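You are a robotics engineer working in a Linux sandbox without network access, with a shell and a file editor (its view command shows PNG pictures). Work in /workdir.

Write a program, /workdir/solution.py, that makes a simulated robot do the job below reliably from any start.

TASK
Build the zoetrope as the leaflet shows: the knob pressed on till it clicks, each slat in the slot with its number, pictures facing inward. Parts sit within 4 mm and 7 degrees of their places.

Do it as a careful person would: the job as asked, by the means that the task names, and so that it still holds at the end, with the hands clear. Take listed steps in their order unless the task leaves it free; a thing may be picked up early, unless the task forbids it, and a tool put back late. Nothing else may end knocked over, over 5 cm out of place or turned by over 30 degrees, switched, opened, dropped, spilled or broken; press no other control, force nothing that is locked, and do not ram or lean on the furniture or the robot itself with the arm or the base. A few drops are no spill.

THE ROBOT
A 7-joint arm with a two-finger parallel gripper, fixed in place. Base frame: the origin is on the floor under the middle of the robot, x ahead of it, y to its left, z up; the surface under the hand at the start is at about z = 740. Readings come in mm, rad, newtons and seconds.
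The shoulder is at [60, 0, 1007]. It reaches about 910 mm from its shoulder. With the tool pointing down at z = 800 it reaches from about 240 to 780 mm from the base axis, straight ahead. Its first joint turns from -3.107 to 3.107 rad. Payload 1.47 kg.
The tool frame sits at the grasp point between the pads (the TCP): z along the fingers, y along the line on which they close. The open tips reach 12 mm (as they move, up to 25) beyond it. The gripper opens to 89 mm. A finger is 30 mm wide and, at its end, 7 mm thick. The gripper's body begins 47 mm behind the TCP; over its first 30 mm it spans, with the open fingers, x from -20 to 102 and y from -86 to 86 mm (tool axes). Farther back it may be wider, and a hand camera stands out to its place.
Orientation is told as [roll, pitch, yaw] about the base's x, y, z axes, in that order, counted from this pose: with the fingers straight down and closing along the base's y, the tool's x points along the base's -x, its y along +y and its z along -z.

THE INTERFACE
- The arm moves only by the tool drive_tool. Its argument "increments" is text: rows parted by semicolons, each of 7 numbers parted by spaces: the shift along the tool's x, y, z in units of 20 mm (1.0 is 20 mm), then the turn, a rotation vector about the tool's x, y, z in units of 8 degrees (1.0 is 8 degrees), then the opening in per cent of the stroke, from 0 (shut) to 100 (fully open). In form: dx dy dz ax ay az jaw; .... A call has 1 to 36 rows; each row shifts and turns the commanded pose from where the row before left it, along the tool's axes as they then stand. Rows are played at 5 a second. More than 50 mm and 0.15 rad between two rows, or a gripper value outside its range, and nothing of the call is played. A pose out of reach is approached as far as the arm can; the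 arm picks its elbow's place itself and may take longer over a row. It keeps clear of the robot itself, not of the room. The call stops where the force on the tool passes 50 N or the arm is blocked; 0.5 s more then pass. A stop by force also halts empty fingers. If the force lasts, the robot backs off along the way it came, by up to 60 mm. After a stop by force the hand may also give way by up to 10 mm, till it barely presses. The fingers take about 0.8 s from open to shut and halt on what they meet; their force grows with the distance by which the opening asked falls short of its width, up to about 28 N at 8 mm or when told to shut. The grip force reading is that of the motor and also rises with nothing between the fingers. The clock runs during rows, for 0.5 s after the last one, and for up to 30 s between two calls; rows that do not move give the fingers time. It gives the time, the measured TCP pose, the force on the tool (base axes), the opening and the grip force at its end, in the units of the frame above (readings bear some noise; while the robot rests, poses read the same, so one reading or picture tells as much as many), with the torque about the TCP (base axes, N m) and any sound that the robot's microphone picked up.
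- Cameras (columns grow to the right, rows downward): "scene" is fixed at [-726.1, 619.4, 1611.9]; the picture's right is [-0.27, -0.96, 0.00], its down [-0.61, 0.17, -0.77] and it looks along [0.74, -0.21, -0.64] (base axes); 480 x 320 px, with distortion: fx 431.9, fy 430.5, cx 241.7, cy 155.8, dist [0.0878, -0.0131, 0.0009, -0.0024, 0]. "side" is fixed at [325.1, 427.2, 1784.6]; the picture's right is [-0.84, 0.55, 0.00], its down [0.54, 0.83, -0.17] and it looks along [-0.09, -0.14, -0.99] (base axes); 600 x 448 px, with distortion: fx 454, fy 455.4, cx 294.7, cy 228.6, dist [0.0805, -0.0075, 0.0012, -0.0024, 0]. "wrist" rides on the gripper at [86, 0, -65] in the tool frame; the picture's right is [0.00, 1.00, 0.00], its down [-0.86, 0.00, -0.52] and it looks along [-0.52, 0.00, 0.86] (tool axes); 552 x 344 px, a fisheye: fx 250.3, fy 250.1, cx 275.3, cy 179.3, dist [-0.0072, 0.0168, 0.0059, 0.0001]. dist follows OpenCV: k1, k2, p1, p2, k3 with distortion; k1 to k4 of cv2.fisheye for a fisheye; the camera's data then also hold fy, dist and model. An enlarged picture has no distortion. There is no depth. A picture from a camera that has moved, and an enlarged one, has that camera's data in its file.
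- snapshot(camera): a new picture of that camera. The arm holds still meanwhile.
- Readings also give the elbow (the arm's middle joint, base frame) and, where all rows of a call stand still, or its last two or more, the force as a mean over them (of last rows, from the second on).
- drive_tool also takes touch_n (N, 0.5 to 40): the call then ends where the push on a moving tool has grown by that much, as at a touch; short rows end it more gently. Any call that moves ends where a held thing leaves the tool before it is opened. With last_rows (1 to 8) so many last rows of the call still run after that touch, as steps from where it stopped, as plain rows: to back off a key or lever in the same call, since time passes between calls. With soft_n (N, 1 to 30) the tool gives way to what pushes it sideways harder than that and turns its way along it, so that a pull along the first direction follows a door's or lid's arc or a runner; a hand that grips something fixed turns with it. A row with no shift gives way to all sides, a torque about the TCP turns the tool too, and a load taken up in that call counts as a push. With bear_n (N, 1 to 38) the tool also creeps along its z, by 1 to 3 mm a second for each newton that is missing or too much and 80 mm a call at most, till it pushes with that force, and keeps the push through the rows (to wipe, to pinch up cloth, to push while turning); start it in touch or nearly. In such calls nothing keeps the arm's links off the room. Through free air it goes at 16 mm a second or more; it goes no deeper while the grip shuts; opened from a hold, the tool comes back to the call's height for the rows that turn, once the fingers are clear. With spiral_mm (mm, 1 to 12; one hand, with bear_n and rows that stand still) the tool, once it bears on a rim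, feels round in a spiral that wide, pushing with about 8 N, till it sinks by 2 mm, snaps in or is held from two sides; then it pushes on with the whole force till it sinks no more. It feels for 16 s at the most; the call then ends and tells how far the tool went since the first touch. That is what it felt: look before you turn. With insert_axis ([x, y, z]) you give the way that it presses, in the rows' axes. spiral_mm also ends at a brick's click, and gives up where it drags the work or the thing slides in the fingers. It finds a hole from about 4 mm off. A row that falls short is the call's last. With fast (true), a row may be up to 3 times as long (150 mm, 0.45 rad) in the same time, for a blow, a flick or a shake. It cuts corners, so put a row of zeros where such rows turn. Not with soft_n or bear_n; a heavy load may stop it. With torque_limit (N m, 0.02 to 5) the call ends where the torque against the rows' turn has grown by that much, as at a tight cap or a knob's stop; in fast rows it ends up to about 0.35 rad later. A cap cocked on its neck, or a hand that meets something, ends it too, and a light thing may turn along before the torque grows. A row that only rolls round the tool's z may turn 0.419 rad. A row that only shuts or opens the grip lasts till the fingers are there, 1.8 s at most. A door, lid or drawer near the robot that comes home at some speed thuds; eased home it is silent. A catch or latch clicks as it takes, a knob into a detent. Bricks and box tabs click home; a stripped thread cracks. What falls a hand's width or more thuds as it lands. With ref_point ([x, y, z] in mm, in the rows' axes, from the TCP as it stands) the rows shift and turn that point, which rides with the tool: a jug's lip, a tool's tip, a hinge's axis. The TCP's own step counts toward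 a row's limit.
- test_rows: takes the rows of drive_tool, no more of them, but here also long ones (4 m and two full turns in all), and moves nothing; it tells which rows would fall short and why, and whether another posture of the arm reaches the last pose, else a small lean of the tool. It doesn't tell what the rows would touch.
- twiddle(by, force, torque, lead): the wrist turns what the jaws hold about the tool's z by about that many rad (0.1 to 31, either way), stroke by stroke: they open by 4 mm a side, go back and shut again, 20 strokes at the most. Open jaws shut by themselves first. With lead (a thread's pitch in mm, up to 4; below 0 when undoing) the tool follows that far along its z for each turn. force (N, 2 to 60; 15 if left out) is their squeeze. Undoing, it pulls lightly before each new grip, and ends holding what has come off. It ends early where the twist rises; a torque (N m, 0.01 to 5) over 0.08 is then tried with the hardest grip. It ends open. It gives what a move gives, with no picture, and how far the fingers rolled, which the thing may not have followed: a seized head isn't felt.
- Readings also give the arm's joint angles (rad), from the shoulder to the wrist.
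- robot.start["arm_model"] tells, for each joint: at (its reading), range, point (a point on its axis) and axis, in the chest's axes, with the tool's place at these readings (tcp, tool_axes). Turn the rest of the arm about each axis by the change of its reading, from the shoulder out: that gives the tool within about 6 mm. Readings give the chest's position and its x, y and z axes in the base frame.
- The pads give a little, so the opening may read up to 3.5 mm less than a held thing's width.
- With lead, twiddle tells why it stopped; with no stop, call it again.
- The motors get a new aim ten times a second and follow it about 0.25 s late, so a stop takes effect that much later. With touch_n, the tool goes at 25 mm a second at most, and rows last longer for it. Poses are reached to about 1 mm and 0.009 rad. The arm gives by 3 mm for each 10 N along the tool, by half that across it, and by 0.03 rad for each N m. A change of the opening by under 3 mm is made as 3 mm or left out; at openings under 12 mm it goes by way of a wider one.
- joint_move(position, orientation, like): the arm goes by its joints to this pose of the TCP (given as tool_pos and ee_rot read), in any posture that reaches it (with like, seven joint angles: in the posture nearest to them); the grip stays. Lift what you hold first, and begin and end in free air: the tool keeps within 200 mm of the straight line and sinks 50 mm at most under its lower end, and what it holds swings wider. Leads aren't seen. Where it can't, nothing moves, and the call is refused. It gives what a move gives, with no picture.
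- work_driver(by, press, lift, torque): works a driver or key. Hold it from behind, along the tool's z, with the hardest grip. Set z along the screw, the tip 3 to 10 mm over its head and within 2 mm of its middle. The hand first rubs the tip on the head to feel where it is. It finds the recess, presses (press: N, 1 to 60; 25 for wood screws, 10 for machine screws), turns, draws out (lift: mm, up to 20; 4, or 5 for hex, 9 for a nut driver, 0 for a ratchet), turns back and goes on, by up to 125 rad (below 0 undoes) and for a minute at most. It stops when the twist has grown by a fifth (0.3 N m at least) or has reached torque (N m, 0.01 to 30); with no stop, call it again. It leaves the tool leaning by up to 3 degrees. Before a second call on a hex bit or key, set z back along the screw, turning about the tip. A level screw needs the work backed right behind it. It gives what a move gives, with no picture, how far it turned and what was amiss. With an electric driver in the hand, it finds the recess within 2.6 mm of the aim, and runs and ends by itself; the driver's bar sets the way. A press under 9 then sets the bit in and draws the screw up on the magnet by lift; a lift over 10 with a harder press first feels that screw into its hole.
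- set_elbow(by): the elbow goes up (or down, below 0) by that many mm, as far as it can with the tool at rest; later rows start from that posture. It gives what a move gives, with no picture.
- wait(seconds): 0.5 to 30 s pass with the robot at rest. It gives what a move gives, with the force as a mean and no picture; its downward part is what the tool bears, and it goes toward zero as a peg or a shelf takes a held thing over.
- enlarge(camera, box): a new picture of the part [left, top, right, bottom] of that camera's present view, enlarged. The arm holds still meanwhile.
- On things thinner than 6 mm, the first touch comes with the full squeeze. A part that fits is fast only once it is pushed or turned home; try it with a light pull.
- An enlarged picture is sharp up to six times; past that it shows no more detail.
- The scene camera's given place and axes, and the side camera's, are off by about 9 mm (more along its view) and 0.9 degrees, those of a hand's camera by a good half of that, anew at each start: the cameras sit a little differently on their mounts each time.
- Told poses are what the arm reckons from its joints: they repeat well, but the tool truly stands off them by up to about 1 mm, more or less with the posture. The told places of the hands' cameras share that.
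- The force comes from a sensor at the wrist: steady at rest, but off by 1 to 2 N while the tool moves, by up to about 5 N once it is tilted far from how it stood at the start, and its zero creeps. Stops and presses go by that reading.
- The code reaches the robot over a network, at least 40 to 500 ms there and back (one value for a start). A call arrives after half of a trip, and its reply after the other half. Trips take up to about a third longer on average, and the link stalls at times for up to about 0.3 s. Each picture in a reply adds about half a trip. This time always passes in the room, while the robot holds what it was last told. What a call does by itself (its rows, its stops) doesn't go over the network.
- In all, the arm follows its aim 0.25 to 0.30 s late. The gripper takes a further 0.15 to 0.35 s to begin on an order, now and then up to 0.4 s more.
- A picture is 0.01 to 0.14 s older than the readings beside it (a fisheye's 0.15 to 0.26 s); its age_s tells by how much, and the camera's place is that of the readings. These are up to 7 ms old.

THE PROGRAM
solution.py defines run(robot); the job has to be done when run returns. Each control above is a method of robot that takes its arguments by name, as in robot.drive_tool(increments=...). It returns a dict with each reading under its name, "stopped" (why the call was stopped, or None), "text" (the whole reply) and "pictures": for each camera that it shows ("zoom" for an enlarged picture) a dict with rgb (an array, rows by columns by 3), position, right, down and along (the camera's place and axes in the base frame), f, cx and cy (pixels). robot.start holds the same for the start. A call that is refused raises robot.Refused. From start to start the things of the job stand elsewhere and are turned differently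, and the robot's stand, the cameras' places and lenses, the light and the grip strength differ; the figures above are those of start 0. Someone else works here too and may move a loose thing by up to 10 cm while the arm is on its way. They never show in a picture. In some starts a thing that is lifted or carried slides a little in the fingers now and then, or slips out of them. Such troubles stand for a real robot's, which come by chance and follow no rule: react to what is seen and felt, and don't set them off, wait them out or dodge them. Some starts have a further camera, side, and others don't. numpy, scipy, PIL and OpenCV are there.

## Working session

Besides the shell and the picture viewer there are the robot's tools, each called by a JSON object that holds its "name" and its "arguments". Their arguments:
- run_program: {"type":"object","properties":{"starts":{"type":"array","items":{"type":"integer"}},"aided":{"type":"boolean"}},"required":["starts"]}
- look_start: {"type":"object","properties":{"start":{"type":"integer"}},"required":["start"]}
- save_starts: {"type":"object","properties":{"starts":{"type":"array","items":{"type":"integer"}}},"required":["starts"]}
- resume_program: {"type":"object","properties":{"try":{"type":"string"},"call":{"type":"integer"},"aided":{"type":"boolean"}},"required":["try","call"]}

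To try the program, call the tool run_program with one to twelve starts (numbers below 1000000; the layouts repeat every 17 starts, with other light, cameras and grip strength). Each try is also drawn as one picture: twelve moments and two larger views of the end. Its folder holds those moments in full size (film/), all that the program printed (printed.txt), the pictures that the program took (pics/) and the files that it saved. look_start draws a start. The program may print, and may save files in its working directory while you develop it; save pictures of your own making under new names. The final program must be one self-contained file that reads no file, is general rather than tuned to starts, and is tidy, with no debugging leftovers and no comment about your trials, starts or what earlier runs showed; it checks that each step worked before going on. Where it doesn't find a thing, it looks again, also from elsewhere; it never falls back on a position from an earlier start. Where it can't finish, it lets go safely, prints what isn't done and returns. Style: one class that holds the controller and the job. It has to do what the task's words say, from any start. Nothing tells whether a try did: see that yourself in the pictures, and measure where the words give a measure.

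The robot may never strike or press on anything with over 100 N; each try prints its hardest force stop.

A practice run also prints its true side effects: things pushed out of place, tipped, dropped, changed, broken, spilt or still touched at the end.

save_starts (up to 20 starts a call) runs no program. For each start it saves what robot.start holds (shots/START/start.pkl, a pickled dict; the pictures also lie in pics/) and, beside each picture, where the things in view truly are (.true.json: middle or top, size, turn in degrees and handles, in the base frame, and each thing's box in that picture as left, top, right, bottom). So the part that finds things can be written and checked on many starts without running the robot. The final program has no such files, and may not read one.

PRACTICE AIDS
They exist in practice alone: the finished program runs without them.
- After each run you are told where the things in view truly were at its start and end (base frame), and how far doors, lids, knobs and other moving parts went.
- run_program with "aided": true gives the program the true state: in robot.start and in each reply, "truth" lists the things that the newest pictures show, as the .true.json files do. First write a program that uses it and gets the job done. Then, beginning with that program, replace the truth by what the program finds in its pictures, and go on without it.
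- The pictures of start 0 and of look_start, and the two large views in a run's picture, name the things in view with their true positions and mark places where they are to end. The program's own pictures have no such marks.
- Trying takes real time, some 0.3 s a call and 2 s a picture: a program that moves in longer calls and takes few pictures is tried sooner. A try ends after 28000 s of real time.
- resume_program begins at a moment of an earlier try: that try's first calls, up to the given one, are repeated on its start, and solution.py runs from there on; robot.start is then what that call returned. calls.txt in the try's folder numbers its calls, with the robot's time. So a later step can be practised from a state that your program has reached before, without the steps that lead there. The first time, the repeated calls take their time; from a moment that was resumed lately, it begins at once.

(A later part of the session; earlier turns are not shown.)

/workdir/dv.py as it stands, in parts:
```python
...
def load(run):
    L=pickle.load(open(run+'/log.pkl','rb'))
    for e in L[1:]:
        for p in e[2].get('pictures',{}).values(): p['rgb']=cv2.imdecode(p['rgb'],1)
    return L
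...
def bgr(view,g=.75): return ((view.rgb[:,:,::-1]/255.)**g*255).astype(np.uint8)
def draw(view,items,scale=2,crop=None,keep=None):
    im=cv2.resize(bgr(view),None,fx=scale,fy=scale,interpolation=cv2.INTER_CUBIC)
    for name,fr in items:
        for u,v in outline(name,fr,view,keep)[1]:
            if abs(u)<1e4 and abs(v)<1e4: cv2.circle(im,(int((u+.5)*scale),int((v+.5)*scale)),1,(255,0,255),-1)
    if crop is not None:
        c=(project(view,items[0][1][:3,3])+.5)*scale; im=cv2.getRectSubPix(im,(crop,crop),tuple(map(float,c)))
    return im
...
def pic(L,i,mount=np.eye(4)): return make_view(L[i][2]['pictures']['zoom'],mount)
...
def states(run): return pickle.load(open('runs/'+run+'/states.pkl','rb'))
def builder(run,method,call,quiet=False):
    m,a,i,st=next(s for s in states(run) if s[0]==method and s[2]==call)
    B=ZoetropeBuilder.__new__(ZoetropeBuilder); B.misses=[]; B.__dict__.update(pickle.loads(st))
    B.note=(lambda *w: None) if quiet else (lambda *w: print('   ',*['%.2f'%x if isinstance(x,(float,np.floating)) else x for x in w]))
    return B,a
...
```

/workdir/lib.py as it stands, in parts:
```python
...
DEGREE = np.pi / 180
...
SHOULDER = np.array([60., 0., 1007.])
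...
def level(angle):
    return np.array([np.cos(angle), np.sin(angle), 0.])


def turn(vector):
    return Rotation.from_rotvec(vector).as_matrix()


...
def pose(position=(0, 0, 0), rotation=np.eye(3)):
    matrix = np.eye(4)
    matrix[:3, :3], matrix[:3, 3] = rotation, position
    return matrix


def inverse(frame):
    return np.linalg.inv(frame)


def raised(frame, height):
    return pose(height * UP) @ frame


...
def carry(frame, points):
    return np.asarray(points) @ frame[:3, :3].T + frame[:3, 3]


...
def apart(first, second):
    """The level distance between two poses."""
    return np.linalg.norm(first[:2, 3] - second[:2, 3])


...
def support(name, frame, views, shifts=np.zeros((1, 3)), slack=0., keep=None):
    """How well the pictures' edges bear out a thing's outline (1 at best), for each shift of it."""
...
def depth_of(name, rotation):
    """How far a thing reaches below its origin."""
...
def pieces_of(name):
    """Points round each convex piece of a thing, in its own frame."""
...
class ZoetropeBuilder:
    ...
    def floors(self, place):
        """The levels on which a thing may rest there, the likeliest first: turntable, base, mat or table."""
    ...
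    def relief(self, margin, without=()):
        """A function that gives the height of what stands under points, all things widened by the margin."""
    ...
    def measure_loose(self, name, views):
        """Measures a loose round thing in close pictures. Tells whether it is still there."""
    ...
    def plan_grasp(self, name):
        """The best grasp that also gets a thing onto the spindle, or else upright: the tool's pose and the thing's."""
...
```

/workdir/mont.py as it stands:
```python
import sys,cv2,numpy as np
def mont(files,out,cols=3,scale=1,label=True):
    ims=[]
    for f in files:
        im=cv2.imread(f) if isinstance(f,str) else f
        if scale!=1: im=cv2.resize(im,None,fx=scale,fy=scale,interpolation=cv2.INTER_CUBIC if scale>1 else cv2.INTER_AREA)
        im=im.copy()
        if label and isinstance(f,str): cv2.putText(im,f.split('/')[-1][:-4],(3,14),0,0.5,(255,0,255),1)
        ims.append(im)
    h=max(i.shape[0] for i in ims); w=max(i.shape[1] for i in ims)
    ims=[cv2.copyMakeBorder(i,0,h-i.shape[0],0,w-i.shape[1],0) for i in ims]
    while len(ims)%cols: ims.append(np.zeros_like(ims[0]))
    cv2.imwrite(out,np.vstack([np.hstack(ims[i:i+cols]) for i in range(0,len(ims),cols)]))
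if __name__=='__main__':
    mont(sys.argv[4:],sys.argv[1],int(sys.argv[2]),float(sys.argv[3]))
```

{"name": "run_program", "arguments": {"starts": [62,63,64,65,66,67,68,69,70,71,72,73], "aided": false}}

```text
start 62: the program ran to its end; ended at 1005 s after 493 calls; force stops 0; side effects: none; picture: runs/029_start62/film.png
truly, at the start (base frame, mm): thrust collar middle [145.0, 535.0, 754.0], turned -82.0 degrees; ball bearing middle [69.0, 561.0, 753.0], turned -70.0 degrees; hub weight middle [-3.0, 622.0, 754.0], turned -64.0 degrees; spacer sleeve middle [273.0, 636.0, 756.0], turned 155.0 degrees; slotted turntable middle [141.0, 762.0, 763.0], turned -55.0 degrees; picture slat one middle [458.0, 375.0, 789.0], turned -45.0 degrees; picture slat two middle [582.0, 408.0, 789.0], turned -45.0 degrees; picture slat three middle [335.0, 342.0, 789.0], turned -45.0 degrees; picture slat four middle [549.0, 285.0, 789.0], turned -45.0 degrees; picture slat five middle [426.0, 252.0, 789.0], turned -45.0 degrees; picture slat six middle [491.0, 498.0, 789.0], turned -45.0 degrees; picture slat seven middle [627.0, 362.0, 789.0], turned -45.0 degrees; picture slat eight middle [471.0, 207.0, 789.0], turned -45.0 degrees; picture slat nine middle [413.0, 420.0, 789.0], turned -45.0 degrees; picture slat ten middle [381.0, 297.0, 789.0], turned -45.0 degrees; picture slat eleven middle [536.0, 453.0, 789.0], turned -45.0 degrees
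truly, at the end (base frame, mm): thrust collar middle [346.0, 559.0, 788.0], turned -125.0 degrees; ball bearing middle [346.0, 559.0, 797.0], turned -125.0 degrees; hub weight middle [346.0, 560.0, 836.0], turned 87.0 degrees; spacer sleeve middle [346.0, 560.0, 848.0], turned -37.0 degrees; slotted turntable middle [347.0, 560.0, 816.0], turned 45.0 degrees; picture slat one middle [285.0, 622.0, 847.0], turned 45.0 degrees; picture slat two middle [325.0, 645.0, 847.0], turned 15.0 degrees; picture slat three middle [371.0, 645.0, 847.0], turned -15.0 degrees; picture slat four middle [409.0, 622.0, 847.0], turned -45.0 degrees; picture slat five middle [432.0, 582.0, 847.0], turned -75.0 degrees; picture slat six middle [425.0, 538.0, 847.0], turned -105.0 degrees; picture slat seven middle [406.0, 500.0, 847.0], turned -136.0 degrees; picture slat eight middle [369.0, 474.0, 847.0], turned -165.0 degrees; picture slat nine middle [323.0, 475.0, 847.0], turned 165.0 degrees; picture slat ten middle [288.0, 503.0, 847.0], turned 135.0 degrees; picture slat eleven middle [268.0, 539.0, 847.0], turned 105.0 degrees
The zoetrope is built.
FINISHED real 2801 s

start 63: the program ran to its end; ended at 942 s after 494 calls; force stops 0; side effects: none; picture: runs/029_start63/film.png
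truly, at the start (base frame, mm): thrust collar middle [302.0, 129.0, 754.0], turned -85.0 degrees; ball bearing middle [550.0, 142.0, 753.0], turned -24.0 degrees; hub weight middle [318.0, 402.0, 754.0], turned -179.0 degrees; spacer sleeve middle [354.0, 127.0, 756.0], turned -113.0 degrees; slotted turntable middle [495.0, 295.0, 763.0], turned -90.0 degrees; picture slat one middle [440.0, -159.0, 789.0], turned -90.0 degrees; picture slat two middle [550.0, -223.0, 789.0], turned -90.0 degrees; picture slat three middle [330.0, -95.0, 789.0], turned -90.0 degrees; picture slat four middle [440.0, -287.0, 789.0], turned -90.0 degrees; picture slat five middle [330.0, -223.0, 789.0], turned -90.0 degrees; picture slat six middle [550.0, -95.0, 789.0], turned -90.0 degrees; picture slat seven middle [550.0, -287.0, 789.0], turned -90.0 degrees; picture slat eight middle [330.0, -287.0, 789.0], turned -90.0 degrees; picture slat nine middle [440.0, -95.0, 789.0], turned -90.0 degrees; picture slat ten middle [330.0, -159.0, 789.0], turned -90.0 degrees; picture slat eleven middle [550.0, -159.0, 789.0], turned -90.0 degrees
truly, at the end (base frame, mm): thrust collar middle [490.0, 50.0, 788.0], turned -104.0 degrees; ball bearing middle [490.0, 50.0, 797.0], turned 30.0 degrees; hub weight middle [490.0, 50.0, 836.0], turned -47.0 degrees; spacer sleeve middle [490.0, 50.0, 848.0], turned 44.0 degrees; slotted turntable middle [491.0, 50.0, 816.0], turned -5.0 degrees; picture slat one middle [497.0, 138.0, 847.0], turned -5.0 degrees; picture slat two middle [540.0, 123.0, 847.0], turned -35.0 degrees; picture slat three middle [570.0, 88.0, 847.0], turned -65.0 degrees; picture slat four middle [572.0, 44.0, 847.0], turned -95.0 degrees; picture slat five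 middle [563.0, 0.0, 847.0], turned -125.0 degrees; picture slat six middle [526.0, -23.0, 847.0], turned -155.0 degrees; picture slat seven middle [485.0, -31.0, 847.0], turned 175.0 degrees; picture slat eight middle [445.0, -17.0, 847.0], turned 145.0 degrees; picture slat nine middle [417.0, 16.0, 847.0], turned 115.0 degrees; picture slat ten middle [409.0, 57.0, 847.0], turned 85.0 degrees; picture slat eleven middle [418.0, 100.0, 847.0], turned 55.0 degrees
The zoetrope is built.
FINISHED real 2603 s

start 64: the program ran to its end; ended at 911 s after 507 calls; force stops 0; side effects: none; picture: runs/029_start64/film.png
truly, at the start (base frame, mm): thrust collar middle [198.0, 358.0, 754.0], turned -121.0 degrees; ball bearing middle [404.0, 559.0, 753.0], turned 178.0 degrees; hub weight middle [88.0, 460.0, 754.0], turned 111.0 degrees; spacer sleeve middle [163.0, 486.0, 756.0], turned -130.0 degrees; slotted turntable middle [144.0, 687.0, 763.0], turned 154.0 degrees; picture slat one middle [494.0, 269.0, 789.0], turned -45.0 degrees; picture slat two middle [617.0, 301.0, 789.0], turned -45.0 degrees; picture slat three middle [371.0, 236.0, 789.0], turned -45.0 degrees; picture slat four middle [584.0, 178.0, 789.0], turned -45.0 degrees; picture slat five middle [461.0, 146.0, 789.0], turned -45.0 degrees; picture slat six middle [526.0, 392.0, 789.0], turned -45.0 degrees; picture slat seven middle [662.0, 256.0, 789.0], turned -45.0 degrees; picture slat eight middle [507.0, 101.0, 789.0], turned -45.0 degrees; picture slat nine middle [449.0, 314.0, 789.0], turned -45.0 degrees; picture slat ten middle [416.0, 191.0, 789.0], turned -45.0 degrees; picture slat eleven middle [572.0, 347.0, 789.0], turned -45.0 degrees
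truly, at the end (base frame, mm): thrust collar middle [381.0, 453.0, 788.0], turned -118.0 degrees; ball bearing middle [382.0, 453.0, 797.0], turned -160.0 degrees; hub weight middle [382.0, 453.0, 836.0], turned -106.0 degrees; spacer sleeve middle [382.0, 453.0, 848.0], turned 11.0 degrees; slotted turntable middle [382.0, 453.0, 816.0], turned 38.0 degrees; picture slat one middle [327.0, 522.0, 847.0], turned 38.0 degrees; picture slat two middle [370.0, 534.0, 847.0], turned 8.0 degrees; picture slat three middle [413.0, 529.0, 847.0], turned -22.0 degrees; picture slat four middle [451.0, 508.0, 847.0], turned -52.0 degrees; picture slat five middle [469.0, 466.0, 847.0], turned -82.0 degrees; picture slat six middle [464.0, 421.0, 847.0], turned -112.0 degrees; picture slat seven middle [433.0, 389.0, 847.0], turned -142.0 degrees; picture slat eight middle [394.0, 372.0, 847.0], turned -172.0 degrees; picture slat nine middle [349.0, 372.0, 847.0], turned 158.0 degrees; picture slat ten middle [312.0, 399.0, 847.0], turned 128.0 degrees; picture slat eleven middle [295.0, 441.0, 847.0], turned 98.0 degrees
The zoetrope is built.
FINISHED real 2566 s

start 65: the program ran to its end; ended at 418 s after 226 calls; force stops 0; side effects: none; picture: runs/029_start65/film.png
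truly, at the start (base frame, mm): thrust collar middle [132.0, 463.0, 754.0], turned 121.0 degrees; ball bearing middle [214.0, 581.0, 753.0], turned -3.0 degrees; hub weight middle [-16.0, 607.0, 754.0], turned 113.0 degrees; spacer sleeve middle [63.0, 477.0, 756.0], turned -132.0 degrees; slotted turntable middle [141.0, 700.0, 763.0], turned -45.0 degrees; picture slat one middle [424.0, 340.0, 789.0], turned -45.0 degrees; picture slat two middle [547.0, 373.0, 789.0], turned -45.0 degrees; picture slat three middle [300.0, 308.0, 789.0], turned -45.0 degrees; picture slat four middle [514.0, 250.0, 789.0], turned -45.0 degrees; picture slat five middle [391.0, 217.0, 789.0], turned -45.0 degrees; picture slat six middle [456.0, 463.0, 789.0], turned -45.0 degrees; picture slat seven middle [592.0, 327.0, 789.0], turned -45.0 degrees; picture slat eight middle [436.0, 172.0, 789.0], turned -45.0 degrees; picture slat nine middle [378.0, 385.0, 789.0], turned -45.0 degrees; picture slat ten middle [346.0, 262.0, 789.0], turned -45.0 degrees; picture slat eleven middle [501.0, 418.0, 789.0], turned -45.0 degrees
truly, at the end (base frame, mm): thrust collar middle [311.0, 523.0, 788.0], turned 104.0 degrees; ball bearing middle [311.0, 523.0, 797.0], turned -16.0 degrees; hub weight middle [311.0, 524.0, 836.0], turned 85.0 degrees; spacer sleeve middle [311.0, 524.0, 848.0], turned -146.0 degrees; slotted turntable middle [311.0, 524.0, 816.0], turned -135.0 degrees; picture slat one middle [424.0, 340.0, 789.0], turned -45.0 degrees; picture slat two middle [547.0, 373.0, 789.0], turned -45.0 degrees; picture slat three middle [300.0, 308.0, 789.0], turned -45.0 degrees; picture slat four middle [514.0, 250.0, 789.0], turned -45.0 degrees; picture slat five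 middle [391.0, 217.0, 789.0], turned -45.0 degrees; picture slat six middle [456.0, 463.0, 789.0], turned -45.0 degrees; picture slat seven middle [592.0, 327.0, 789.0], turned -45.0 degrees; picture slat eight middle [436.0, 172.0, 789.0], turned -45.0 degrees; picture slat nine middle [378.0, 385.0, 789.0], turned -45.0 degrees; picture slat ten middle [346.0, 262.0, 789.0], turned -45.0 degrees; picture slat eleven middle [501.0, 418.0, 789.0], turned -45.0 degrees
Looking the parts over again: no way to take the knob
Stopped: Unfinished('no way to take the knob')
Not done: knob, slat 1, slat 2, slat 3, slat 4, slat 5, slat 6, slat 12, slat 11, slat 10, slat 9, slat 8, slat 7
FINISHED real 901 s

start 66: the program ran to its end; ended at 1418 s after 686 calls; force stops 0; side effects: none; picture: runs/029_start66/film.png
truly, at the start (base frame, mm): thrust collar middle [178.0, 460.0, 754.0], turned 82.0 degrees; ball bearing middle [325.0, 697.0, 753.0], turned 93.0 degrees; hub weight middle [8.0, 637.0, 754.0], turned 125.0 degrees; spacer sleeve middle [243.0, 508.0, 756.0], turned -148.0 degrees; slotted turntable middle [129.0, 748.0, 763.0], turned 46.0 degrees; picture slat one middle [458.0, 375.0, 789.0], turned -45.0 degrees; picture slat two middle [582.0, 408.0, 789.0], turned -45.0 degrees; picture slat three middle [335.0, 342.0, 789.0], turned -45.0 degrees; picture slat four middle [549.0, 285.0, 789.0], turned -45.0 degrees; picture slat five middle [426.0, 252.0, 789.0], turned -45.0 degrees; picture slat six middle [491.0, 498.0, 789.0], turned -45.0 degrees; picture slat seven middle [627.0, 362.0, 789.0], turned -45.0 degrees; picture slat eight middle [471.0, 207.0, 789.0], turned -45.0 degrees; picture slat nine middle [413.0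, 420.0, 789.0], turned -45.0 degrees; picture slat ten middle [381.0, 297.0, 789.0], turned -45.0 degrees; picture slat eleven middle [536.0, 453.0, 789.0], turned -45.0 degrees
truly, at the end (base frame, mm): thrust collar middle [347.0, 559.0, 788.0], turned 70.0 degrees; ball bearing middle [347.0, 559.0, 797.0], turned 74.0 degrees; hub weight middle [347.0, 559.0, 836.0], turned -70.0 degrees; spacer sleeve middle [347.0, 559.0, 848.0], turned 23.0 degrees; slotted turntable middle [347.0, 559.0, 816.0], turned 44.0 degrees; picture slat one middle [288.0, 622.0, 847.0], turned 44.0 degrees; picture slat two middle [326.0, 645.0, 847.0], turned 14.0 degrees; picture slat three middle [372.0, 644.0, 847.0], turned -16.0 degrees; picture slat four middle [410.0, 621.0, 847.0], turned -46.0 degrees; picture slat five middle [426.0, 579.0, 847.0], turned -76.0 degrees; picture slat six middle [425.0, 537.0, 847.0], turned -106.0 degrees; picture slat seven middle [403.0, 500.0, 847.0], turned -136.0 degrees; picture slat eight middle [367.0, 478.0, 847.0], turned -166.0 degrees; picture slat nine middle [323.0, 481.0, 847.0], turned 164.0 degrees; picture slat ten middle [282.0, 499.0, 847.0], turned 134.0 degrees; picture slat eleven middle [267.0, 540.0, 847.0], turned 104.0 degrees
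The zoetrope is built.
FINISHED real 3695 s

start 67: the program ran to its end; ended at 1036 s after 600 calls; force stops 0; side effects: none; picture: runs/029_start67/film.png
truly, at the start (base frame, mm): thrust collar middle [44.0, 414.0, 751.0], turned 107.0 degrees; ball bearing middle [8.0, 446.0, 750.0], turned 73.0 degrees; hub weight middle [-66.0, 614.0, 754.0], turned -128.0 degrees; spacer sleeve middle [163.0, 428.0, 756.0], turned -78.0 degrees; slotted turntable middle [106.0, 665.0, 763.0], turned -45.0 degrees; picture slat one middle [388.0, 305.0, 789.0], turned -45.0 degrees; picture slat two middle [511.0, 337.0, 789.0], turned -45.0 degrees; picture slat three middle [265.0, 272.0, 789.0], turned -45.0 degrees; picture slat four middle [479.0, 214.0, 789.0], turned -45.0 degrees; picture slat five middle [356.0, 182.0, 789.0], turned -45.0 degrees; picture slat six middle [421.0, 428.0, 789.0], turned -45.0 degrees; picture slat seven middle [556.0, 292.0, 789.0], turned -45.0 degrees; picture slat eight middle [401.0, 136.0, 789.0], turned -45.0 degrees; picture slat nine middle [343.0, 350.0, 789.0], turned -45.0 degrees; picture slat ten middle [310.0, 227.0, 789.0], turned -45.0 degrees; picture slat eleven middle [466.0, 382.0, 789.0], turned -45.0 degrees
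truly, at the end (base frame, mm): ball bearing middle [276.0, 488.0, 797.0], turned 43.0 degrees; hub weight middle [276.0, 488.0, 836.0], turned 5.0 degrees; spacer sleeve middle [276.0, 488.0, 848.0], turned 91.0 degrees; slotted turntable middle [276.0, 488.0, 816.0], turned 43.0 degrees; picture slat one middle [216.0, 553.0, 847.0], turned 43.0 degrees; picture slat two middle [257.0, 568.0, 847.0], turned 13.0 degrees; picture slat three middle [302.0, 573.0, 847.0], turned -17.0 degrees; picture slat four middle [340.0, 549.0, 847.0], turned -47.0 degrees; picture slat five middle [362.0, 508.0, 847.0], turned -77.0 degrees; picture slat six middle [354.0, 465.0, 847.0], turned -107.0 degrees; picture slat seven middle [333.0, 428.0, 847.0], turned -137.0 degrees; picture slat eight middle [295.0, 409.0, 847.0], turned -167.0 degrees; picture slat nine middle [250.0, 404.0, 847.0], turned 163.0 degrees; picture slat ten middle [212.0, 428.0, 847.0], turned 133.0 degrees; picture slat eleven middle [196.0, 471.0, 847.0], turned 103.0 degrees; picture slat twelve middle [191.0, 514.0, 847.0], turned 73.0 degrees
The zoetrope is built.
FINISHED real 2789 s

start 68: the program ran to its end; ended at 899 s after 505 calls; force stops 0; side effects: none; picture: runs/029_start68/film.png
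truly, at the start (base frame, mm): thrust collar middle [76.0, 506.0, 754.0], turned 0.0 degrees; ball bearing middle [208.0, 403.0, 753.0], turned -73.0 degrees; hub weight middle [-71.0, 535.0, 754.0], turned -45.0 degrees; spacer sleeve middle [33.0, 410.0, 748.0], turned 94.0 degrees; slotted turntable middle [141.0, 629.0, 763.0], turned -45.0 degrees; picture slat one middle [424.0, 269.0, 789.0], turned -45.0 degrees; picture slat two middle [547.0, 302.0, 789.0], turned -45.0 degrees; picture slat three middle [300.0, 237.0, 789.0], turned -45.0 degrees; picture slat four middle [514.0, 179.0, 789.0], turned -45.0 degrees; picture slat five middle [391.0, 146.0, 789.0], turned -45.0 degrees; picture slat six middle [456.0, 392.0, 789.0], turned -45.0 degrees; picture slat seven middle [592.0, 257.0, 789.0], turned -45.0 degrees; picture slat eight middle [436.0, 101.0, 789.0], turned -45.0 degrees; picture slat nine middle [378.0, 315.0, 789.0], turned -45.0 degrees; picture slat ten middle [346.0, 192.0, 789.0], turned -45.0 degrees; picture slat eleven middle [501.0, 347.0, 789.0], turned -45.0 degrees
truly, at the end (base frame, mm): thrust collar middle [311.0, 453.0, 788.0], turned -24.0 degrees; hub weight middle [311.0, 453.0, 836.0], turned 99.0 degrees; spacer sleeve middle [311.0, 453.0, 848.0], turned 162.0 degrees; slotted turntable middle [312.0, 453.0, 816.0], turned 41.0 degrees; picture slat one middle [258.0, 515.0, 847.0], turned 41.0 degrees; picture slat two middle [295.0, 540.0, 847.0], turned 11.0 degrees; picture slat three middle [341.0, 537.0, 847.0], turned -19.0 degrees; picture slat four middle [373.0, 507.0, 847.0], turned -49.0 degrees; picture slat five middle [392.0, 469.0, 847.0], turned -79.0 degrees; picture slat six middle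 [389.0, 427.0, 847.0], turned -109.0 degrees; picture slat seven middle [368.0, 389.0, 847.0], turned -140.0 degrees; picture slat eight middle [328.0, 368.0, 847.0], turned -169.0 degrees; picture slat nine middle [282.0, 370.0, 847.0], turned 161.0 degrees; picture slat ten middle [245.0, 396.0, 847.0], turned 131.0 degrees; picture slat eleven middle [231.0, 438.0, 847.0], turned 101.0 degrees; picture slat twelve middle [234.0, 480.0, 847.0], turned 71.0 degrees
The zoetrope is built.
FINISHED real 2546 s

start 69: the program ran to its end; ended at 506 s after 246 calls; force stops 0; side effects: none; picture: runs/029_start69/film.png
truly, at the start (base frame, mm): thrust collar middle [212.0, 601.0, 754.0], turned 143.0 degrees; ball bearing middle [322.0, 600.0, 753.0], turned -164.0 degrees; hub weight middle [29.0, 542.0, 754.0], turned -21.0 degrees; spacer sleeve middle [76.0, 439.0, 748.0], turned 162.0 degrees; slotted turntable middle [113.0, 709.0, 763.0], turned -145.0 degrees; picture slat one middle [458.0, 304.0, 789.0], turned -45.0 degrees; picture slat two middle [582.0, 337.0, 789.0], turned -45.0 degrees; picture slat three middle [335.0, 272.0, 789.0], turned -45.0 degrees; picture slat four middle [549.0, 214.0, 789.0], turned -45.0 degrees; picture slat five middle [426.0, 181.0, 789.0], turned -45.0 degrees; picture slat six middle [491.0, 427.0, 789.0], turned -45.0 degrees; picture slat seven middle [627.0, 292.0, 789.0], turned -45.0 degrees; picture slat eight middle [471.0, 136.0, 789.0], turned -45.0 degrees; picture slat nine middle [413.0, 350.0, 789.0], turned -45.0 degrees; picture slat ten middle [381.0, 227.0, 789.0], turned -45.0 degrees; picture slat eleven middle [536.0, 382.0, 789.0], turned -45.0 degrees
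truly, at the end (base frame, mm): thrust collar middle [347.0, 488.0, 788.0], turned 126.0 degrees; ball bearing middle [346.0, 488.0, 797.0], turned 180.0 degrees; hub weight middle [346.0, 488.0, 836.0], turned -61.0 degrees; spacer sleeve middle [76.0, 439.0, 748.0], turned 162.0 degrees; slotted turntable middle [347.0, 488.0, 816.0], turned -135.0 degrees; picture slat one middle [459.0, 305.0, 789.0], turned -45.0 degrees; picture slat two middle [582.0, 337.0, 789.0], turned -45.0 degrees; picture slat three middle [336.0, 272.0, 789.0], turned -45.0 degrees; picture slat four middle [549.0, 214.0, 789.0], turned -45.0 degrees; picture slat five middle [426.0, 182.0, 789.0], turned -45.0 degrees; picture slat six middle [491.0, 428.0, 789.0], turned -45.0 degrees; picture slat seven middle [627.0, 292.0, 789.0], turned -45.0 degrees; picture slat eight middle [472.0, 136.0, 789.0], turned -45.0 degrees; picture slat nine middle [414.0, 350.0, 789.0], turned -45.0 degrees; picture slat ten middle [381.0, 227.0, 789.0], turned -45.0 degrees; picture slat eleven middle [537.0, 383.0, 789.0], turned -45.0 degrees
Looking the parts over again: no way to take the sleeve
Stopped: Unfinished('no way to take the sleeve')
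Not done: sleeve, knob, slat 1, slat 2, slat 3, slat 4, slat 5, slat 6, slat 12, slat 11, slat 10, slat 9, slat 8, slat 7
FINISHED real 983 s

start 70: the program ran to its end; ended at 1863 s after 859 calls; force stops 0; side effects: none; picture: runs/029_start70/film.png
truly, at the start (base frame, mm): thrust collar middle [334.0, 535.0, 754.0], turned 60.0 degrees; ball bearing middle [248.0, 373.0, 753.0], turned -120.0 degrees; hub weight middle [57.0, 600.0, 754.0], turned 9.0 degrees; spacer sleeve middle [163.0, 522.0, 756.0], turned 169.0 degrees; slotted turntable middle [216.0, 756.0, 763.0], turned 42.0 degrees; picture slat one middle [529.0, 304.0, 789.0], turned -45.0 degrees; picture slat two middle [652.0, 337.0, 789.0], turned -45.0 degrees; picture slat three middle [406.0, 272.0, 789.0], turned -45.0 degrees; picture slat four middle [620.0, 214.0, 789.0], turned -45.0 degrees; picture slat five middle [497.0, 181.0, 789.0], turned -45.0 degrees; picture slat six middle [562.0, 427.0, 789.0], turned -45.0 degrees; picture slat seven middle [697.0, 292.0, 789.0], turned -45.0 degrees; picture slat eight middle [542.0, 136.0, 789.0], turned -45.0 degrees; picture slat nine middle [484.0, 350.0, 789.0], turned -45.0 degrees; picture slat ten middle [451.0, 227.0, 789.0], turned -45.0 degrees; picture slat eleven middle [607.0, 382.0, 789.0], turned -45.0 degrees
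truly, at the end (base frame, mm): thrust collar middle [417.0, 488.0, 788.0], turned 43.0 degrees; ball bearing middle [417.0, 488.0, 797.0], turned -136.0 degrees; hub weight middle [417.0, 488.0, 836.0], turned 133.0 degrees; spacer sleeve middle [417.0, 488.0, 848.0], turned -51.0 degrees; slotted turntable middle [417.0, 489.0, 816.0], turned 12.0 degrees; picture slat one middle [399.0, 575.0, 847.0], turned 12.0 degrees; picture slat two middle [444.0, 572.0, 847.0], turned -18.0 degrees; picture slat three middle [482.0, 548.0, 847.0], turned -48.0 degrees; picture slat four middle [503.0, 507.0, 847.0], turned -78.0 degrees; picture slat five middle [495.0, 463.0, 847.0], turned -108.0 degrees; picture slat six middle [472.0, 428.0, 847.0], turned -138.0 degrees; picture slat seven middle [434.0, 409.0, 847.0], turned -168.0 degrees; picture slat eight middle [390.0, 405.0, 847.0], turned 162.0 degrees; picture slat nine middle [356.0, 434.0, 847.0], turned 132.0 degrees; picture slat ten middle [331.0, 470.0, 847.0], turned 102.0 degrees; picture slat eleven middle [339.0, 514.0, 847.0], turned 72.0 degrees
Left for later: slat 6 lies where the fingers cannot take it
The zoetrope is built.
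FINISHED real 4685 s

start 71: the program ran to its end; ended at 998 s after 490 calls; force stops 0; side effects: none; picture: runs/029_start71/film.png
truly, at the start (base frame, mm): thrust collar middle [400.0, 623.0, 754.0], turned 7.0 degrees; ball bearing middle [170.0, 488.0, 753.0], turned 42.0 degrees; hub weight middle [103.0, 526.0, 754.0], turned -16.0 degrees; spacer sleeve middle [240.0, 383.0, 756.0], turned -13.0 degrees; slotted turntable middle [235.0, 662.0, 763.0], turned 148.0 degrees; picture slat one middle [529.0, 304.0, 789.0], turned -45.0 degrees; picture slat two middle [652.0, 337.0, 789.0], turned -45.0 degrees; picture slat three middle [406.0, 272.0, 789.0], turned -45.0 degrees; picture slat four middle [620.0, 214.0, 789.0], turned -45.0 degrees; picture slat five middle [497.0, 181.0, 789.0], turned -45.0 degrees; picture slat six middle [562.0, 427.0, 789.0], turned -45.0 degrees; picture slat seven middle [697.0, 292.0, 789.0], turned -45.0 degrees; picture slat eight middle [542.0, 136.0, 789.0], turned -45.0 degrees; picture slat nine middle [484.0, 350.0, 789.0], turned -45.0 degrees; picture slat ten middle [451.0, 227.0, 789.0], turned -45.0 degrees; picture slat eleven middle [607.0, 382.0, 789.0], turned -45.0 degrees
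truly, at the end (base frame, mm): thrust collar middle [417.0, 488.0, 788.0], turned -24.0 degrees; ball bearing middle [417.0, 489.0, 797.0], turned -22.0 degrees; hub weight middle [417.0, 489.0, 836.0], turned 142.0 degrees; spacer sleeve middle [417.0, 489.0, 848.0], turned 164.0 degrees; slotted turntable middle [418.0, 489.0, 816.0], turned 40.0 degrees; picture slat one middle [365.0, 552.0, 847.0], turned 40.0 degrees; picture slat two middle [403.0, 576.0, 847.0], turned 10.0 degrees; picture slat three middle [448.0, 572.0, 847.0], turned -20.0 degrees; picture slat four middle [485.0, 545.0, 847.0], turned -50.0 degrees; picture slat five middle [504.0, 504.0, 847.0], turned -80.0 degrees; picture slat six middle [494.0, 460.0, 847.0], turned -110.0 degrees; picture slat seven middle [470.0, 426.0, 847.0], turned -140.0 degrees; picture slat eight middle [432.0, 406.0, 847.0], turned -171.0 degrees; picture slat nine middle [386.0, 406.0, 847.0], turned 160.0 degrees; picture slat ten middle [350.0, 433.0, 847.0], turned 130.0 degrees; picture slat eleven middle [331.0, 474.0, 847.0], turned 100.0 degrees
The zoetrope is built.
FINISHED real 2871 s

start 72: the program ran to its end; ended at 1041 s after 504 calls; force stops 0; side effects: none; picture: runs/029_start72/film.png
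truly, at the start (base frame, mm): thrust collar middle [103.0, 355.0, 751.0], turned 126.0 degrees; ball bearing middle [62.0, 391.0, 749.0], turned -55.0 degrees; hub weight middle [-59.0, 622.0, 754.0], turned 21.0 degrees; spacer sleeve middle [182.0, 448.0, 756.0], turned -154.0 degrees; slotted turntable middle [106.0, 665.0, 763.0], turned -45.0 degrees; picture slat one middle [388.0, 305.0, 789.0], turned -45.0 degrees; picture slat two middle [511.0, 337.0, 789.0], turned -45.0 degrees; picture slat three middle [265.0, 272.0, 789.0], turned -45.0 degrees; picture slat four middle [479.0, 214.0, 789.0], turned -45.0 degrees; picture slat five middle [356.0, 182.0, 789.0], turned -45.0 degrees; picture slat six middle [421.0, 428.0, 789.0], turned -45.0 degrees; picture slat seven middle [556.0, 292.0, 789.0], turned -45.0 degrees; picture slat eight middle [401.0, 136.0, 789.0], turned -45.0 degrees; picture slat nine middle [343.0, 350.0, 789.0], turned -45.0 degrees; picture slat ten middle [310.0, 227.0, 789.0], turned -45.0 degrees; picture slat eleven middle [466.0, 382.0, 789.0], turned -45.0 degrees
truly, at the end (base frame, mm): thrust collar middle [276.0, 488.0, 788.0], turned 105.0 degrees; ball bearing middle [276.0, 488.0, 797.0], turned -75.0 degrees; hub weight middle [276.0, 489.0, 836.0], turned 169.0 degrees; spacer sleeve middle [276.0, 489.0, 848.0], turned 8.0 degrees; slotted turntable middle [276.0, 489.0, 816.0], turned 42.0 degrees; picture slat one middle [218.0, 552.0, 847.0], turned 42.0 degrees; picture slat two middle [257.0, 575.0, 847.0], turned 12.0 degrees; picture slat three middle [303.0, 573.0, 847.0], turned -18.0 degrees; picture slat four middle [341.0, 548.0, 847.0], turned -48.0 degrees; picture slat five middle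 [356.0, 506.0, 847.0], turned -78.0 degrees; picture slat six middle [354.0, 464.0, 847.0], turned -108.0 degrees; picture slat seven middle [331.0, 428.0, 847.0], turned -138.0 degrees; picture slat eight middle [294.0, 409.0, 847.0], turned -168.0 degrees; picture slat nine middle [251.0, 411.0, 847.0], turned 162.0 degrees; picture slat ten middle [211.0, 429.0, 847.0], turned 132.0 degrees; picture slat eleven middle [196.0, 471.0, 847.0], turned 102.0 degrees
The zoetrope is built.
FINISHED real 2908 s

start 73: the program ran to its end; ended at 969 s after 517 calls; force stops 0; side effects: none; picture: runs/029_start73/film.png
truly, at the start (base frame, mm): thrust collar middle [216.0, 470.0, 754.0], turned 66.0 degrees; ball bearing middle [475.0, 629.0, 753.0], turned 10.0 degrees; hub weight middle [37.0, 648.0, 754.0], turned 64.0 degrees; spacer sleeve middle [321.0, 585.0, 756.0], turned 64.0 degrees; slotted turntable middle [243.0, 713.0, 763.0], turned 128.0 degrees; picture slat one middle [529.0, 375.0, 789.0], turned -45.0 degrees; picture slat two middle [652.0, 408.0, 789.0], turned -45.0 degrees; picture slat three middle [406.0, 342.0, 789.0], turned -45.0 degrees; picture slat four middle [620.0, 285.0, 789.0], turned -45.0 degrees; picture slat five middle [497.0, 252.0, 789.0], turned -45.0 degrees; picture slat six middle [562.0, 498.0, 789.0], turned -45.0 degrees; picture slat seven middle [697.0, 362.0, 789.0], turned -45.0 degrees; picture slat eight middle [542.0, 207.0, 789.0], turned -45.0 degrees; picture slat nine middle [484.0, 420.0, 789.0], turned -45.0 degrees; picture slat ten middle [451.0, 297.0, 789.0], turned -45.0 degrees; picture slat eleven middle [607.0, 453.0, 789.0], turned -45.0 degrees
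truly, at the end (base frame, mm): thrust collar middle [417.0, 559.0, 788.0], turned 45.0 degrees; ball bearing middle [417.0, 559.0, 797.0], turned 16.0 degrees; hub weight middle [417.0, 559.0, 836.0], turned 167.0 degrees; spacer sleeve middle [417.0, 559.0, 848.0], turned -170.0 degrees; slotted turntable middle [418.0, 559.0, 816.0], turned 12.0 degrees; picture slat one middle [401.0, 639.0, 847.0], turned 12.0 degrees; picture slat two middle [446.0, 642.0, 847.0], turned -18.0 degrees; picture slat three middle [483.0, 618.0, 847.0], turned -48.0 degrees; picture slat four middle [504.0, 577.0, 847.0], turned -78.0 degrees; picture slat five middle [501.0, 531.0, 847.0], turned -108.0 degrees; picture slat six middle [472.0, 498.0, 847.0], turned -138.0 degrees; picture slat seven middle [434.0, 474.0, 847.0], turned -168.0 degrees; picture slat eight middle [391.0, 478.0, 847.0], turned 161.0 degrees; picture slat nine middle [357.0, 504.0, 847.0], turned 132.0 degrees; picture slat ten middle [337.0, 543.0, 847.0], turned 102.0 degrees; picture slat eleven middle [340.0, 585.0, 847.0], turned 72.0 degrees
The zoetrope is built.
FINISHED real 2914 s
```

```bash
cd /workdir && for s in 65 69; do echo == $s; grep -E "knob|sleeve|DROPPED|STOP|turntable" runs/029_start$s/notes.txt | grep -v "File\|^ " | cut -c1-170 | tail -26; done; grep -E "DROPPED|POSTPONED|rescue|drag|is other" runs/029_start*/notes.txt | cut -c10-170
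```

```text
== 65
[128] shut turntable 28.80 27.20 [0.0, -0.2, 0.0]
[132] hold turntable 0.79 [-0.49 -1.41 -0.16] [0.16 0.03 0.02]
[135] down turntable 0.00 0.50 [0.1, 0.0, -2.2]
[138] seated turntable 0.73 [-0.04  0.44 -0.16] 0.16
[161] loose sleeve 1 [ 63.35 478.54 755.88] 0.00 0.98 0.98
[161] grasp sleeve 1.04 [0] [478.55 775.88] [ -0.   -0.  -49.6]
[164] loose sleeve 2 [ 63.1  478.41 755.91] 0.00 0.93 0.93
[164] grasp sleeve 1.03 [0] [478.42 776.18] [  0.     0.   -49.63]
[167] shut sleeve 17.70 28.20 [0.2, 0.1, 0.0]
[171] hold sleeve 0.86 [-0.32 -1.13 -0.18] [0.   0.01 0.  ]
[174] down sleeve 0.00 0.88 [0.1, 0.0, -0.3]
[177] seated sleeve 0.74 [-0.77  0.04 -1.53] 0.03
[181] loose knob 1 [264.76 648.97 766.38] 0.00 0.98 0.98
[181] grasp knob 0.49 [0] [680.51 781.83] [ 0.   -0.   17.51]
[184] loose knob 2 [264.67 648.85 766.38] 0.00 0.95 0.93
[184] grasp knob 0.05 [0] [680.36 781.83] [ 0.    0.   17.51]
[187] shut knob 25.50 27.40 [0.0, -0.3, 1.8]
[188] DROPPED knob [265.2 649.  813.4]
[188] STOP stopped in row 4: the held thing left the tool; the commanded pose is now the measured one
[192] seated knob 0.26 [ 0.19 -0.11  0.86] 0.06
[205] part knob 0.91 [265.27 620.88 767.  ] 38.91 95
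[208] loose knob 1 [266.63 621.63 766.38] 0.00 0.97 0.97
[222] part knob 0.91 [265.37 620.86 766.94] 38.02 96
[225] loose knob 1 [266.69 621.3  766.38] 0.00 0.97 0.97
[225] STOPPED no way to take the knob (name)
<run_path>.Unfinished: no way to take the knob
== 69
[120] loose knob 2 [276.79 547.79 766.7 ] 0.00 0.94 0.91
[120] grasp knob 0.38 [0] [589.13 785.86] [ -0.     0.   141.59]
[123] shut knob 25.60 28.50 [0.1, 0.2, 0.1]
[124] set down knob 0 0.00 [236.15 604.9  785.61]
[132] turntable [113.61 707.18 771.21] -144.59 0.97 0.04
[132] grasp turntable 0.53 [0] [709.21 783.87] [ 0.03  0.02 39.74]
[135] loose turntable 1 [114.06 707.56 771.25] 0.12 0.75 0.75
[135] grasp turntable 0.41 [0] [709.63 783.91] [ 0.12 -0.    9.77]
[138] loose turntable 2 [114.16 707.54 771.34] 0.06 0.76 0.78
[138] grasp turntable 0.35 [0] [709.61 784.  ] [0.06 0.01 9.78]
[141] shut turntable 28.80 27.70 [-0.2, 0.0, 0.5]
[145] hold turntable 0.78 [0.06 0.66 0.14] [0.   0.08 0.06]
[148] down turntable 0.00 0.50 [0.4, 0.3, -2.2]
[151] seated turntable 0.73 [0.16 0.41 0.05] 0.10
[161] DROPPED weight [ 29.9 540.4 806.7]
[161] STOP stopped in row 4: the held thing left the tool; the commanded pose is now the measured one
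[202] loose sleeve 1 [ 76.47 437.75 748.3 ] 89.70 0.89 0.89
[202] grasp sleeve 8.23 [0] [427.38 772.83] [-12.   -39.93 -16.73]
[209] loose sleeve 2 [ 77.06 437.77 745.58] 89.93 0.68 0.76
[222] part knob 0.94 [236.02 604.22 766.86] 2.98 37
[235] part sleeve 0.77 [ 77.07 437.13 749.22] 93.75 101
[238] loose sleeve 1 [ 76.94 437.42 748.43] 89.87 0.90 0.90
[238] grasp sleeve 7.64 [0] [427.09 772.82] [-12.05 -40.1  -16.73]
[245] loose sleeve 2 [ 76.82 437.7  744.74] 89.82 0.72 0.76
[245] STOPPED no way to take the sleeve ame)
<run_path>.Unfinished: no way to take the sleeve
start65/notes.txt:[188] DROPPED knob [265.2 649.  813.4]
start66/notes.txt:[181] DROPPED weight [232.2 600.4 875.8]
start66/notes.txt:[318] DROPPED slat 3 [320.2 440.6 976.5]
start66/notes.txt:[349] rescue slat 3 40.00 True [11.13  3.7   5.23] [ -4.2  -30.02  -7.94] [335.97 343.85 790.1 ]
start66/notes.txt:[390] rescue slat 3 40.00 False [ 0.   -0.   24.88] [ 0.   -0.   92.49] [193.88 486.86 752.63]
start66/notes.txt:[427] rescue slat 3 40.00 True [-40.     0.2   89.72] [ -6.   -49.96  -6.83] [335.97 343.85 790.1 ]
start67/notes.txt:[315] DROPPED slat 5 [356.2 195.  929. ]
start67/notes.txt:[342] rescue slat 5 40.00 False [-2.41  8.78 11.72] [ 0.   -0.   88.37] [155.45 382.37 753.68]
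start67/notes.txt:[385] rescue slat 5 40.00 True [-60.     0.29 -90.28] [ 3.89 30.14 -7.4 ] [265.19 271.34 789.26]
start69/notes.txt:[161] DROPPED weight [ 29.9 540.4 806.7]
start70/notes.txt:[260] DROPPED slat 3 [400.8 320.4 918.9]
start70/notes.txt:[287] rescue slat 3 80.00 False [ -6.51 -14.74  83.54] [-0.06 10.    0.34] [330.13 351.45 752.37]
start70/notes.txt:[331] rescue slat 3 40.00 True [-59.73   5.69 -95.44] [-3.52 29.36  6.66] [407.82 269.84 790.21]
start70/notes.txt:[425] DROPPED slat 6 [538.6 424.  938.2]
start70/notes.txt:[457] POSTPONED slat 6 lies where the fingers cannot take it
start70/notes.txt:[543] DROPPED slat 9 [484.7 348.7 863. ]
start70/notes.txt:[608] DROPPED slat 7 [644.8 321.7 889.3]
start70/notes.txt:[636] rescue slat 7 80.00 False [  28.97  -27.59 -133.48] [ -0. -50.  -0.] [361.94 340.81 769.39]
start70/notes.txt:[686] rescue slat 7 40.00 True [ 29.94   1.87 -86.43] [  6.2  -60.25   5.96] [485.98 348.04 790.04]
start70/notes.txt:[767] drag slat 6 24.00 -32.00 0.00 180.00
start70/notes.txt:[799] rescue slat 6 40.00 True [  5.35 -39.64   7.68] [-12.39  47.99  14.36] [452.96 224.29 790.18]
```

```bash
cd /workdir && cat > /tmp/u3.py <<'E'
from dv import *
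run='029_start69'; L=load('runs/'+run)
S=[(m,a,i) for m,a,i,_ in states(run)]; print([s for s in S if 195<s[2]<250])
B,a=builder(run,'pick_round',[s[2] for s in S if s[0]=='pick_round' and s[1]==('sleeve',)][0])
V=[pic(L,202,B.mount),pic(L,209,B.mount)]
B.measure_loose('sleeve',V[:1]); f1=B.things['sleeve']; B.measure_loose('sleeve',V); f2=B.things['sleeve']
print(B.floors(f1[:3,3]),carry(inverse(B.mat),f1[:3,3]),B.mat_half,B.mat[2,3], [support('sleeve',f,[v]) for f in (f1,f2) for v in V])
ims=[draw(v,[('sleeve',f)],2,400) for f in (f1,f2) for v in V]
run='029_start65'; L=load('runs/'+run)
ims+=[cv2.resize(bgr(pic(L,208)),(400,400)),cv2.resize(cv2.imread('runs/029_start65/pics/000_scene.png'),(400,400))]
mont(ims,'v/m.png',3)
E
python3 /tmp/u3.py
```

```text
[('stack', ('sleeve',), 199), ('pick_round', ('sleeve',), 199), ('find', (['sleeve', 'knob'],), 209), ('stack', ('sleeve',), 235), ('pick_round', ('sleeve',), 235)]
    loose sleeve 1 [ 76.47 437.75 748.3 ] 89.70 0.89 0.89
    loose sleeve 2 [ 77.06 437.77 745.58] 89.93 0.68 0.76
[740.21 744.71 749.21] [-180.13  155.95   -0.91] [164.09 368.63] 749.2070298026023 [array([0.89]), array([0.25]), array([0.61]), array([0.76])]
```

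View /workdir/v/m.png

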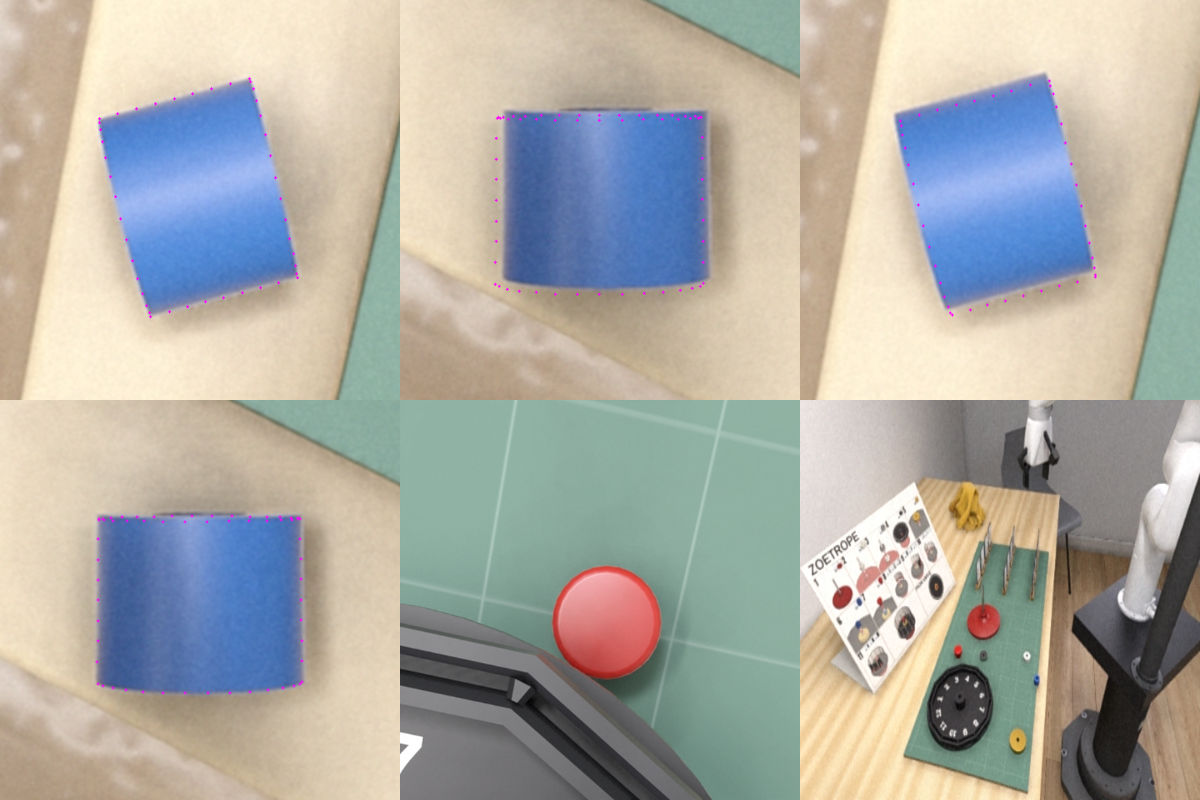

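```bash
cd /workdir && cat > /tmp/u4.py <<'E'
from dv import *
import multiprocessing as mp
def state(run,name):
    i=[s[2] for s in states(run) if s[0]=='pick_round' and s[1]==(name,)][-1]
    return builder(run,'pick_round',i,True)[0]
def sample_pose(B,name,rng,kind):
    for _ in range(2000):
        if kind=='drum': p=B.things['base'][:3,3]+rng.uniform(97,125)*level(rng.uniform(0,6.3))
        elif kind=='strip': p=carry(B.mat,[-B.mat_half[0]-rng.uniform(-5,22),rng.uniform(-50,B.mat_half[1]),0])
        else: p=carry(B.mat,[*(rng.uniform(-1,1,2)*B.mat_half),0])
        lying=rng.random()<(.15 if name=='weight' else .5)
        tilt=(np.pi/2+(.29 if name=='knob' else 0)*-1) if lying else (np.pi if name=='knob' and rng.random()<.3 else 0)
        R=turn(level(rng.uniform(0,6.3))*tilt)
        f=pose([*p[:2],0],R); pts=carry(f,np.vstack(pieces_of(name)))
        u=B.relief(0,without=[name,'turntable'])(pts)
        if u.max()>B.mat[2,3]+1: continue
        inside=(np.abs(carry(inverse(B.mat),pts)[:,:2])<B.mat_half).all(1)
        if inside.any() and not inside.all(): continue
        if kind=='mat' and apart(f,B.things['base'])<125: continue
        return raised(f,B.mat[2,3]-(0 if inside.all() else 9.7)+depth_of(name,R)),tilt
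def job(a):
    run,name,kind,seed=a; rng=np.random.default_rng(seed); B=state(run,name); f,t=sample_pose(B,name,rng,kind); B.things[name]=f
    t0=time.time()
    try: tool,_=B.plan_grasp(name); ok=1
    except Unfinished: ok=0
    return kind,name,ok,round(t/DEGREE),round(apart(f,B.things['base'])),round(np.hypot(*(f[:3,3]-SHOULDER)[:2])),carry(inverse(B.mat),f[:3,3])[:2].round(),run[-2:],seed,round(time.time()-t0,1)
if __name__=='__main__':
    runs=['029_start%d'%s for s in (62,63,64,66,68,71,73)]
    J=[(runs[k%7],('weight','sleeve','knob')[k%3],kind,k) for kind in ('drum','strip','mat') for k in range(42)]
    with mp.Pool(2) as P: R=P.map(job,J,1)
    for kind in ('drum','strip','mat'):
        r=[x for x in R if x[0]==kind]; print(kind,sum(x[2] for x in r),len(r),'time',max(x[-1] for x in r))
        for x in sorted(r,key=lambda x:x[4]):
            if not x[2]: print('   ',x[1],*x[3:-1])
E
time python3 /tmp/u4.py
```

```text
drum 8 42 time 0.4
    sleeve 90 97 648 [ 45. -98.] 73 34
    knob 180 98 334 [-53.  -6.] 63 29
    weight 0 99 722 [121.  64.] 66 3
    knob 180 101 477 [-26.  70.] 68 11
    knob 73 101 438 [-51.  31.] 68 32
    sleeve 90 102 575 [118. -72.] 68 25
    weight 0 102 364 [-37.  59.] 63 36
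    knob 180 104 623 [93. 92.] 64 2
    weight 0 104 645 [ 93. -93.] 71 12
    weight 90 104 546 [10. 97.] 64 30
    knob 73 105 636 [-10.  89.] 73 20
    weight 0 106 650 [ 25. 104.] 66 24
    knob 0 106 614 [-9. 92.] 62 35
    sleeve 90 107 487 [ 79. 101.] 63 22
    knob 73 108 608 [ 22. 105.] 71 5
    knob 0 108 635 [ 10. 101.] 66 17
    weight 0 108 417 [-44. -61.] 68 18
    sleeve 90 109 634 [  82. -102.] 71 19
    weight 0 109 512 [-57.  37.] 71 33
    sleeve 90 111 537 [152. -33.] 63 1
    knob 73 111 703 [131.  71.] 71 26
    knob 0 111 729 [124.  78.] 66 38
    weight 90 111 449 [-51.  56.] 68 39
    sleeve 90 113 544 [  6. 105.] 64 16
    weight 90 115 726 [115.  91.] 62 0
    sleeve 0 115 621 [  64. -113.] 62 7
    knob 73 116 438 [-71. -13.] 64 23
    sleeve 90 116 711 [146. -59.] 66 31
    weight 90 117 734 [ 88. 107.] 73 27
    sleeve 90 117 438 [-68. -28.] 64 37
    knob 73 121 358 [-49.  75.] 63 8
    sleeve 0 121 634 [  32. -121.] 73 13
    sleeve 0 121 612 [  55. -120.] 62 28
    knob 73 124 573 [-31. -99.] 73 41
strip 41 42 time 0.8
    sleeve 0 223 210 [-174.  -38.] 63 1
mat 37 42 time 0.7
    weight 90 138 667 [  65. -138.] 73 27
    weight 90 142 416 [-87. -52.] 64 30
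    weight 90 170 598 [  45. -170.] 62 0
    sleeve 90 238 381 [ -44. -222.] 63 22
    knob 73 324 597 [ -30. -316.] 73 20
real	0m27.668s
user	0m49.721s
sys	0m4.457s
```

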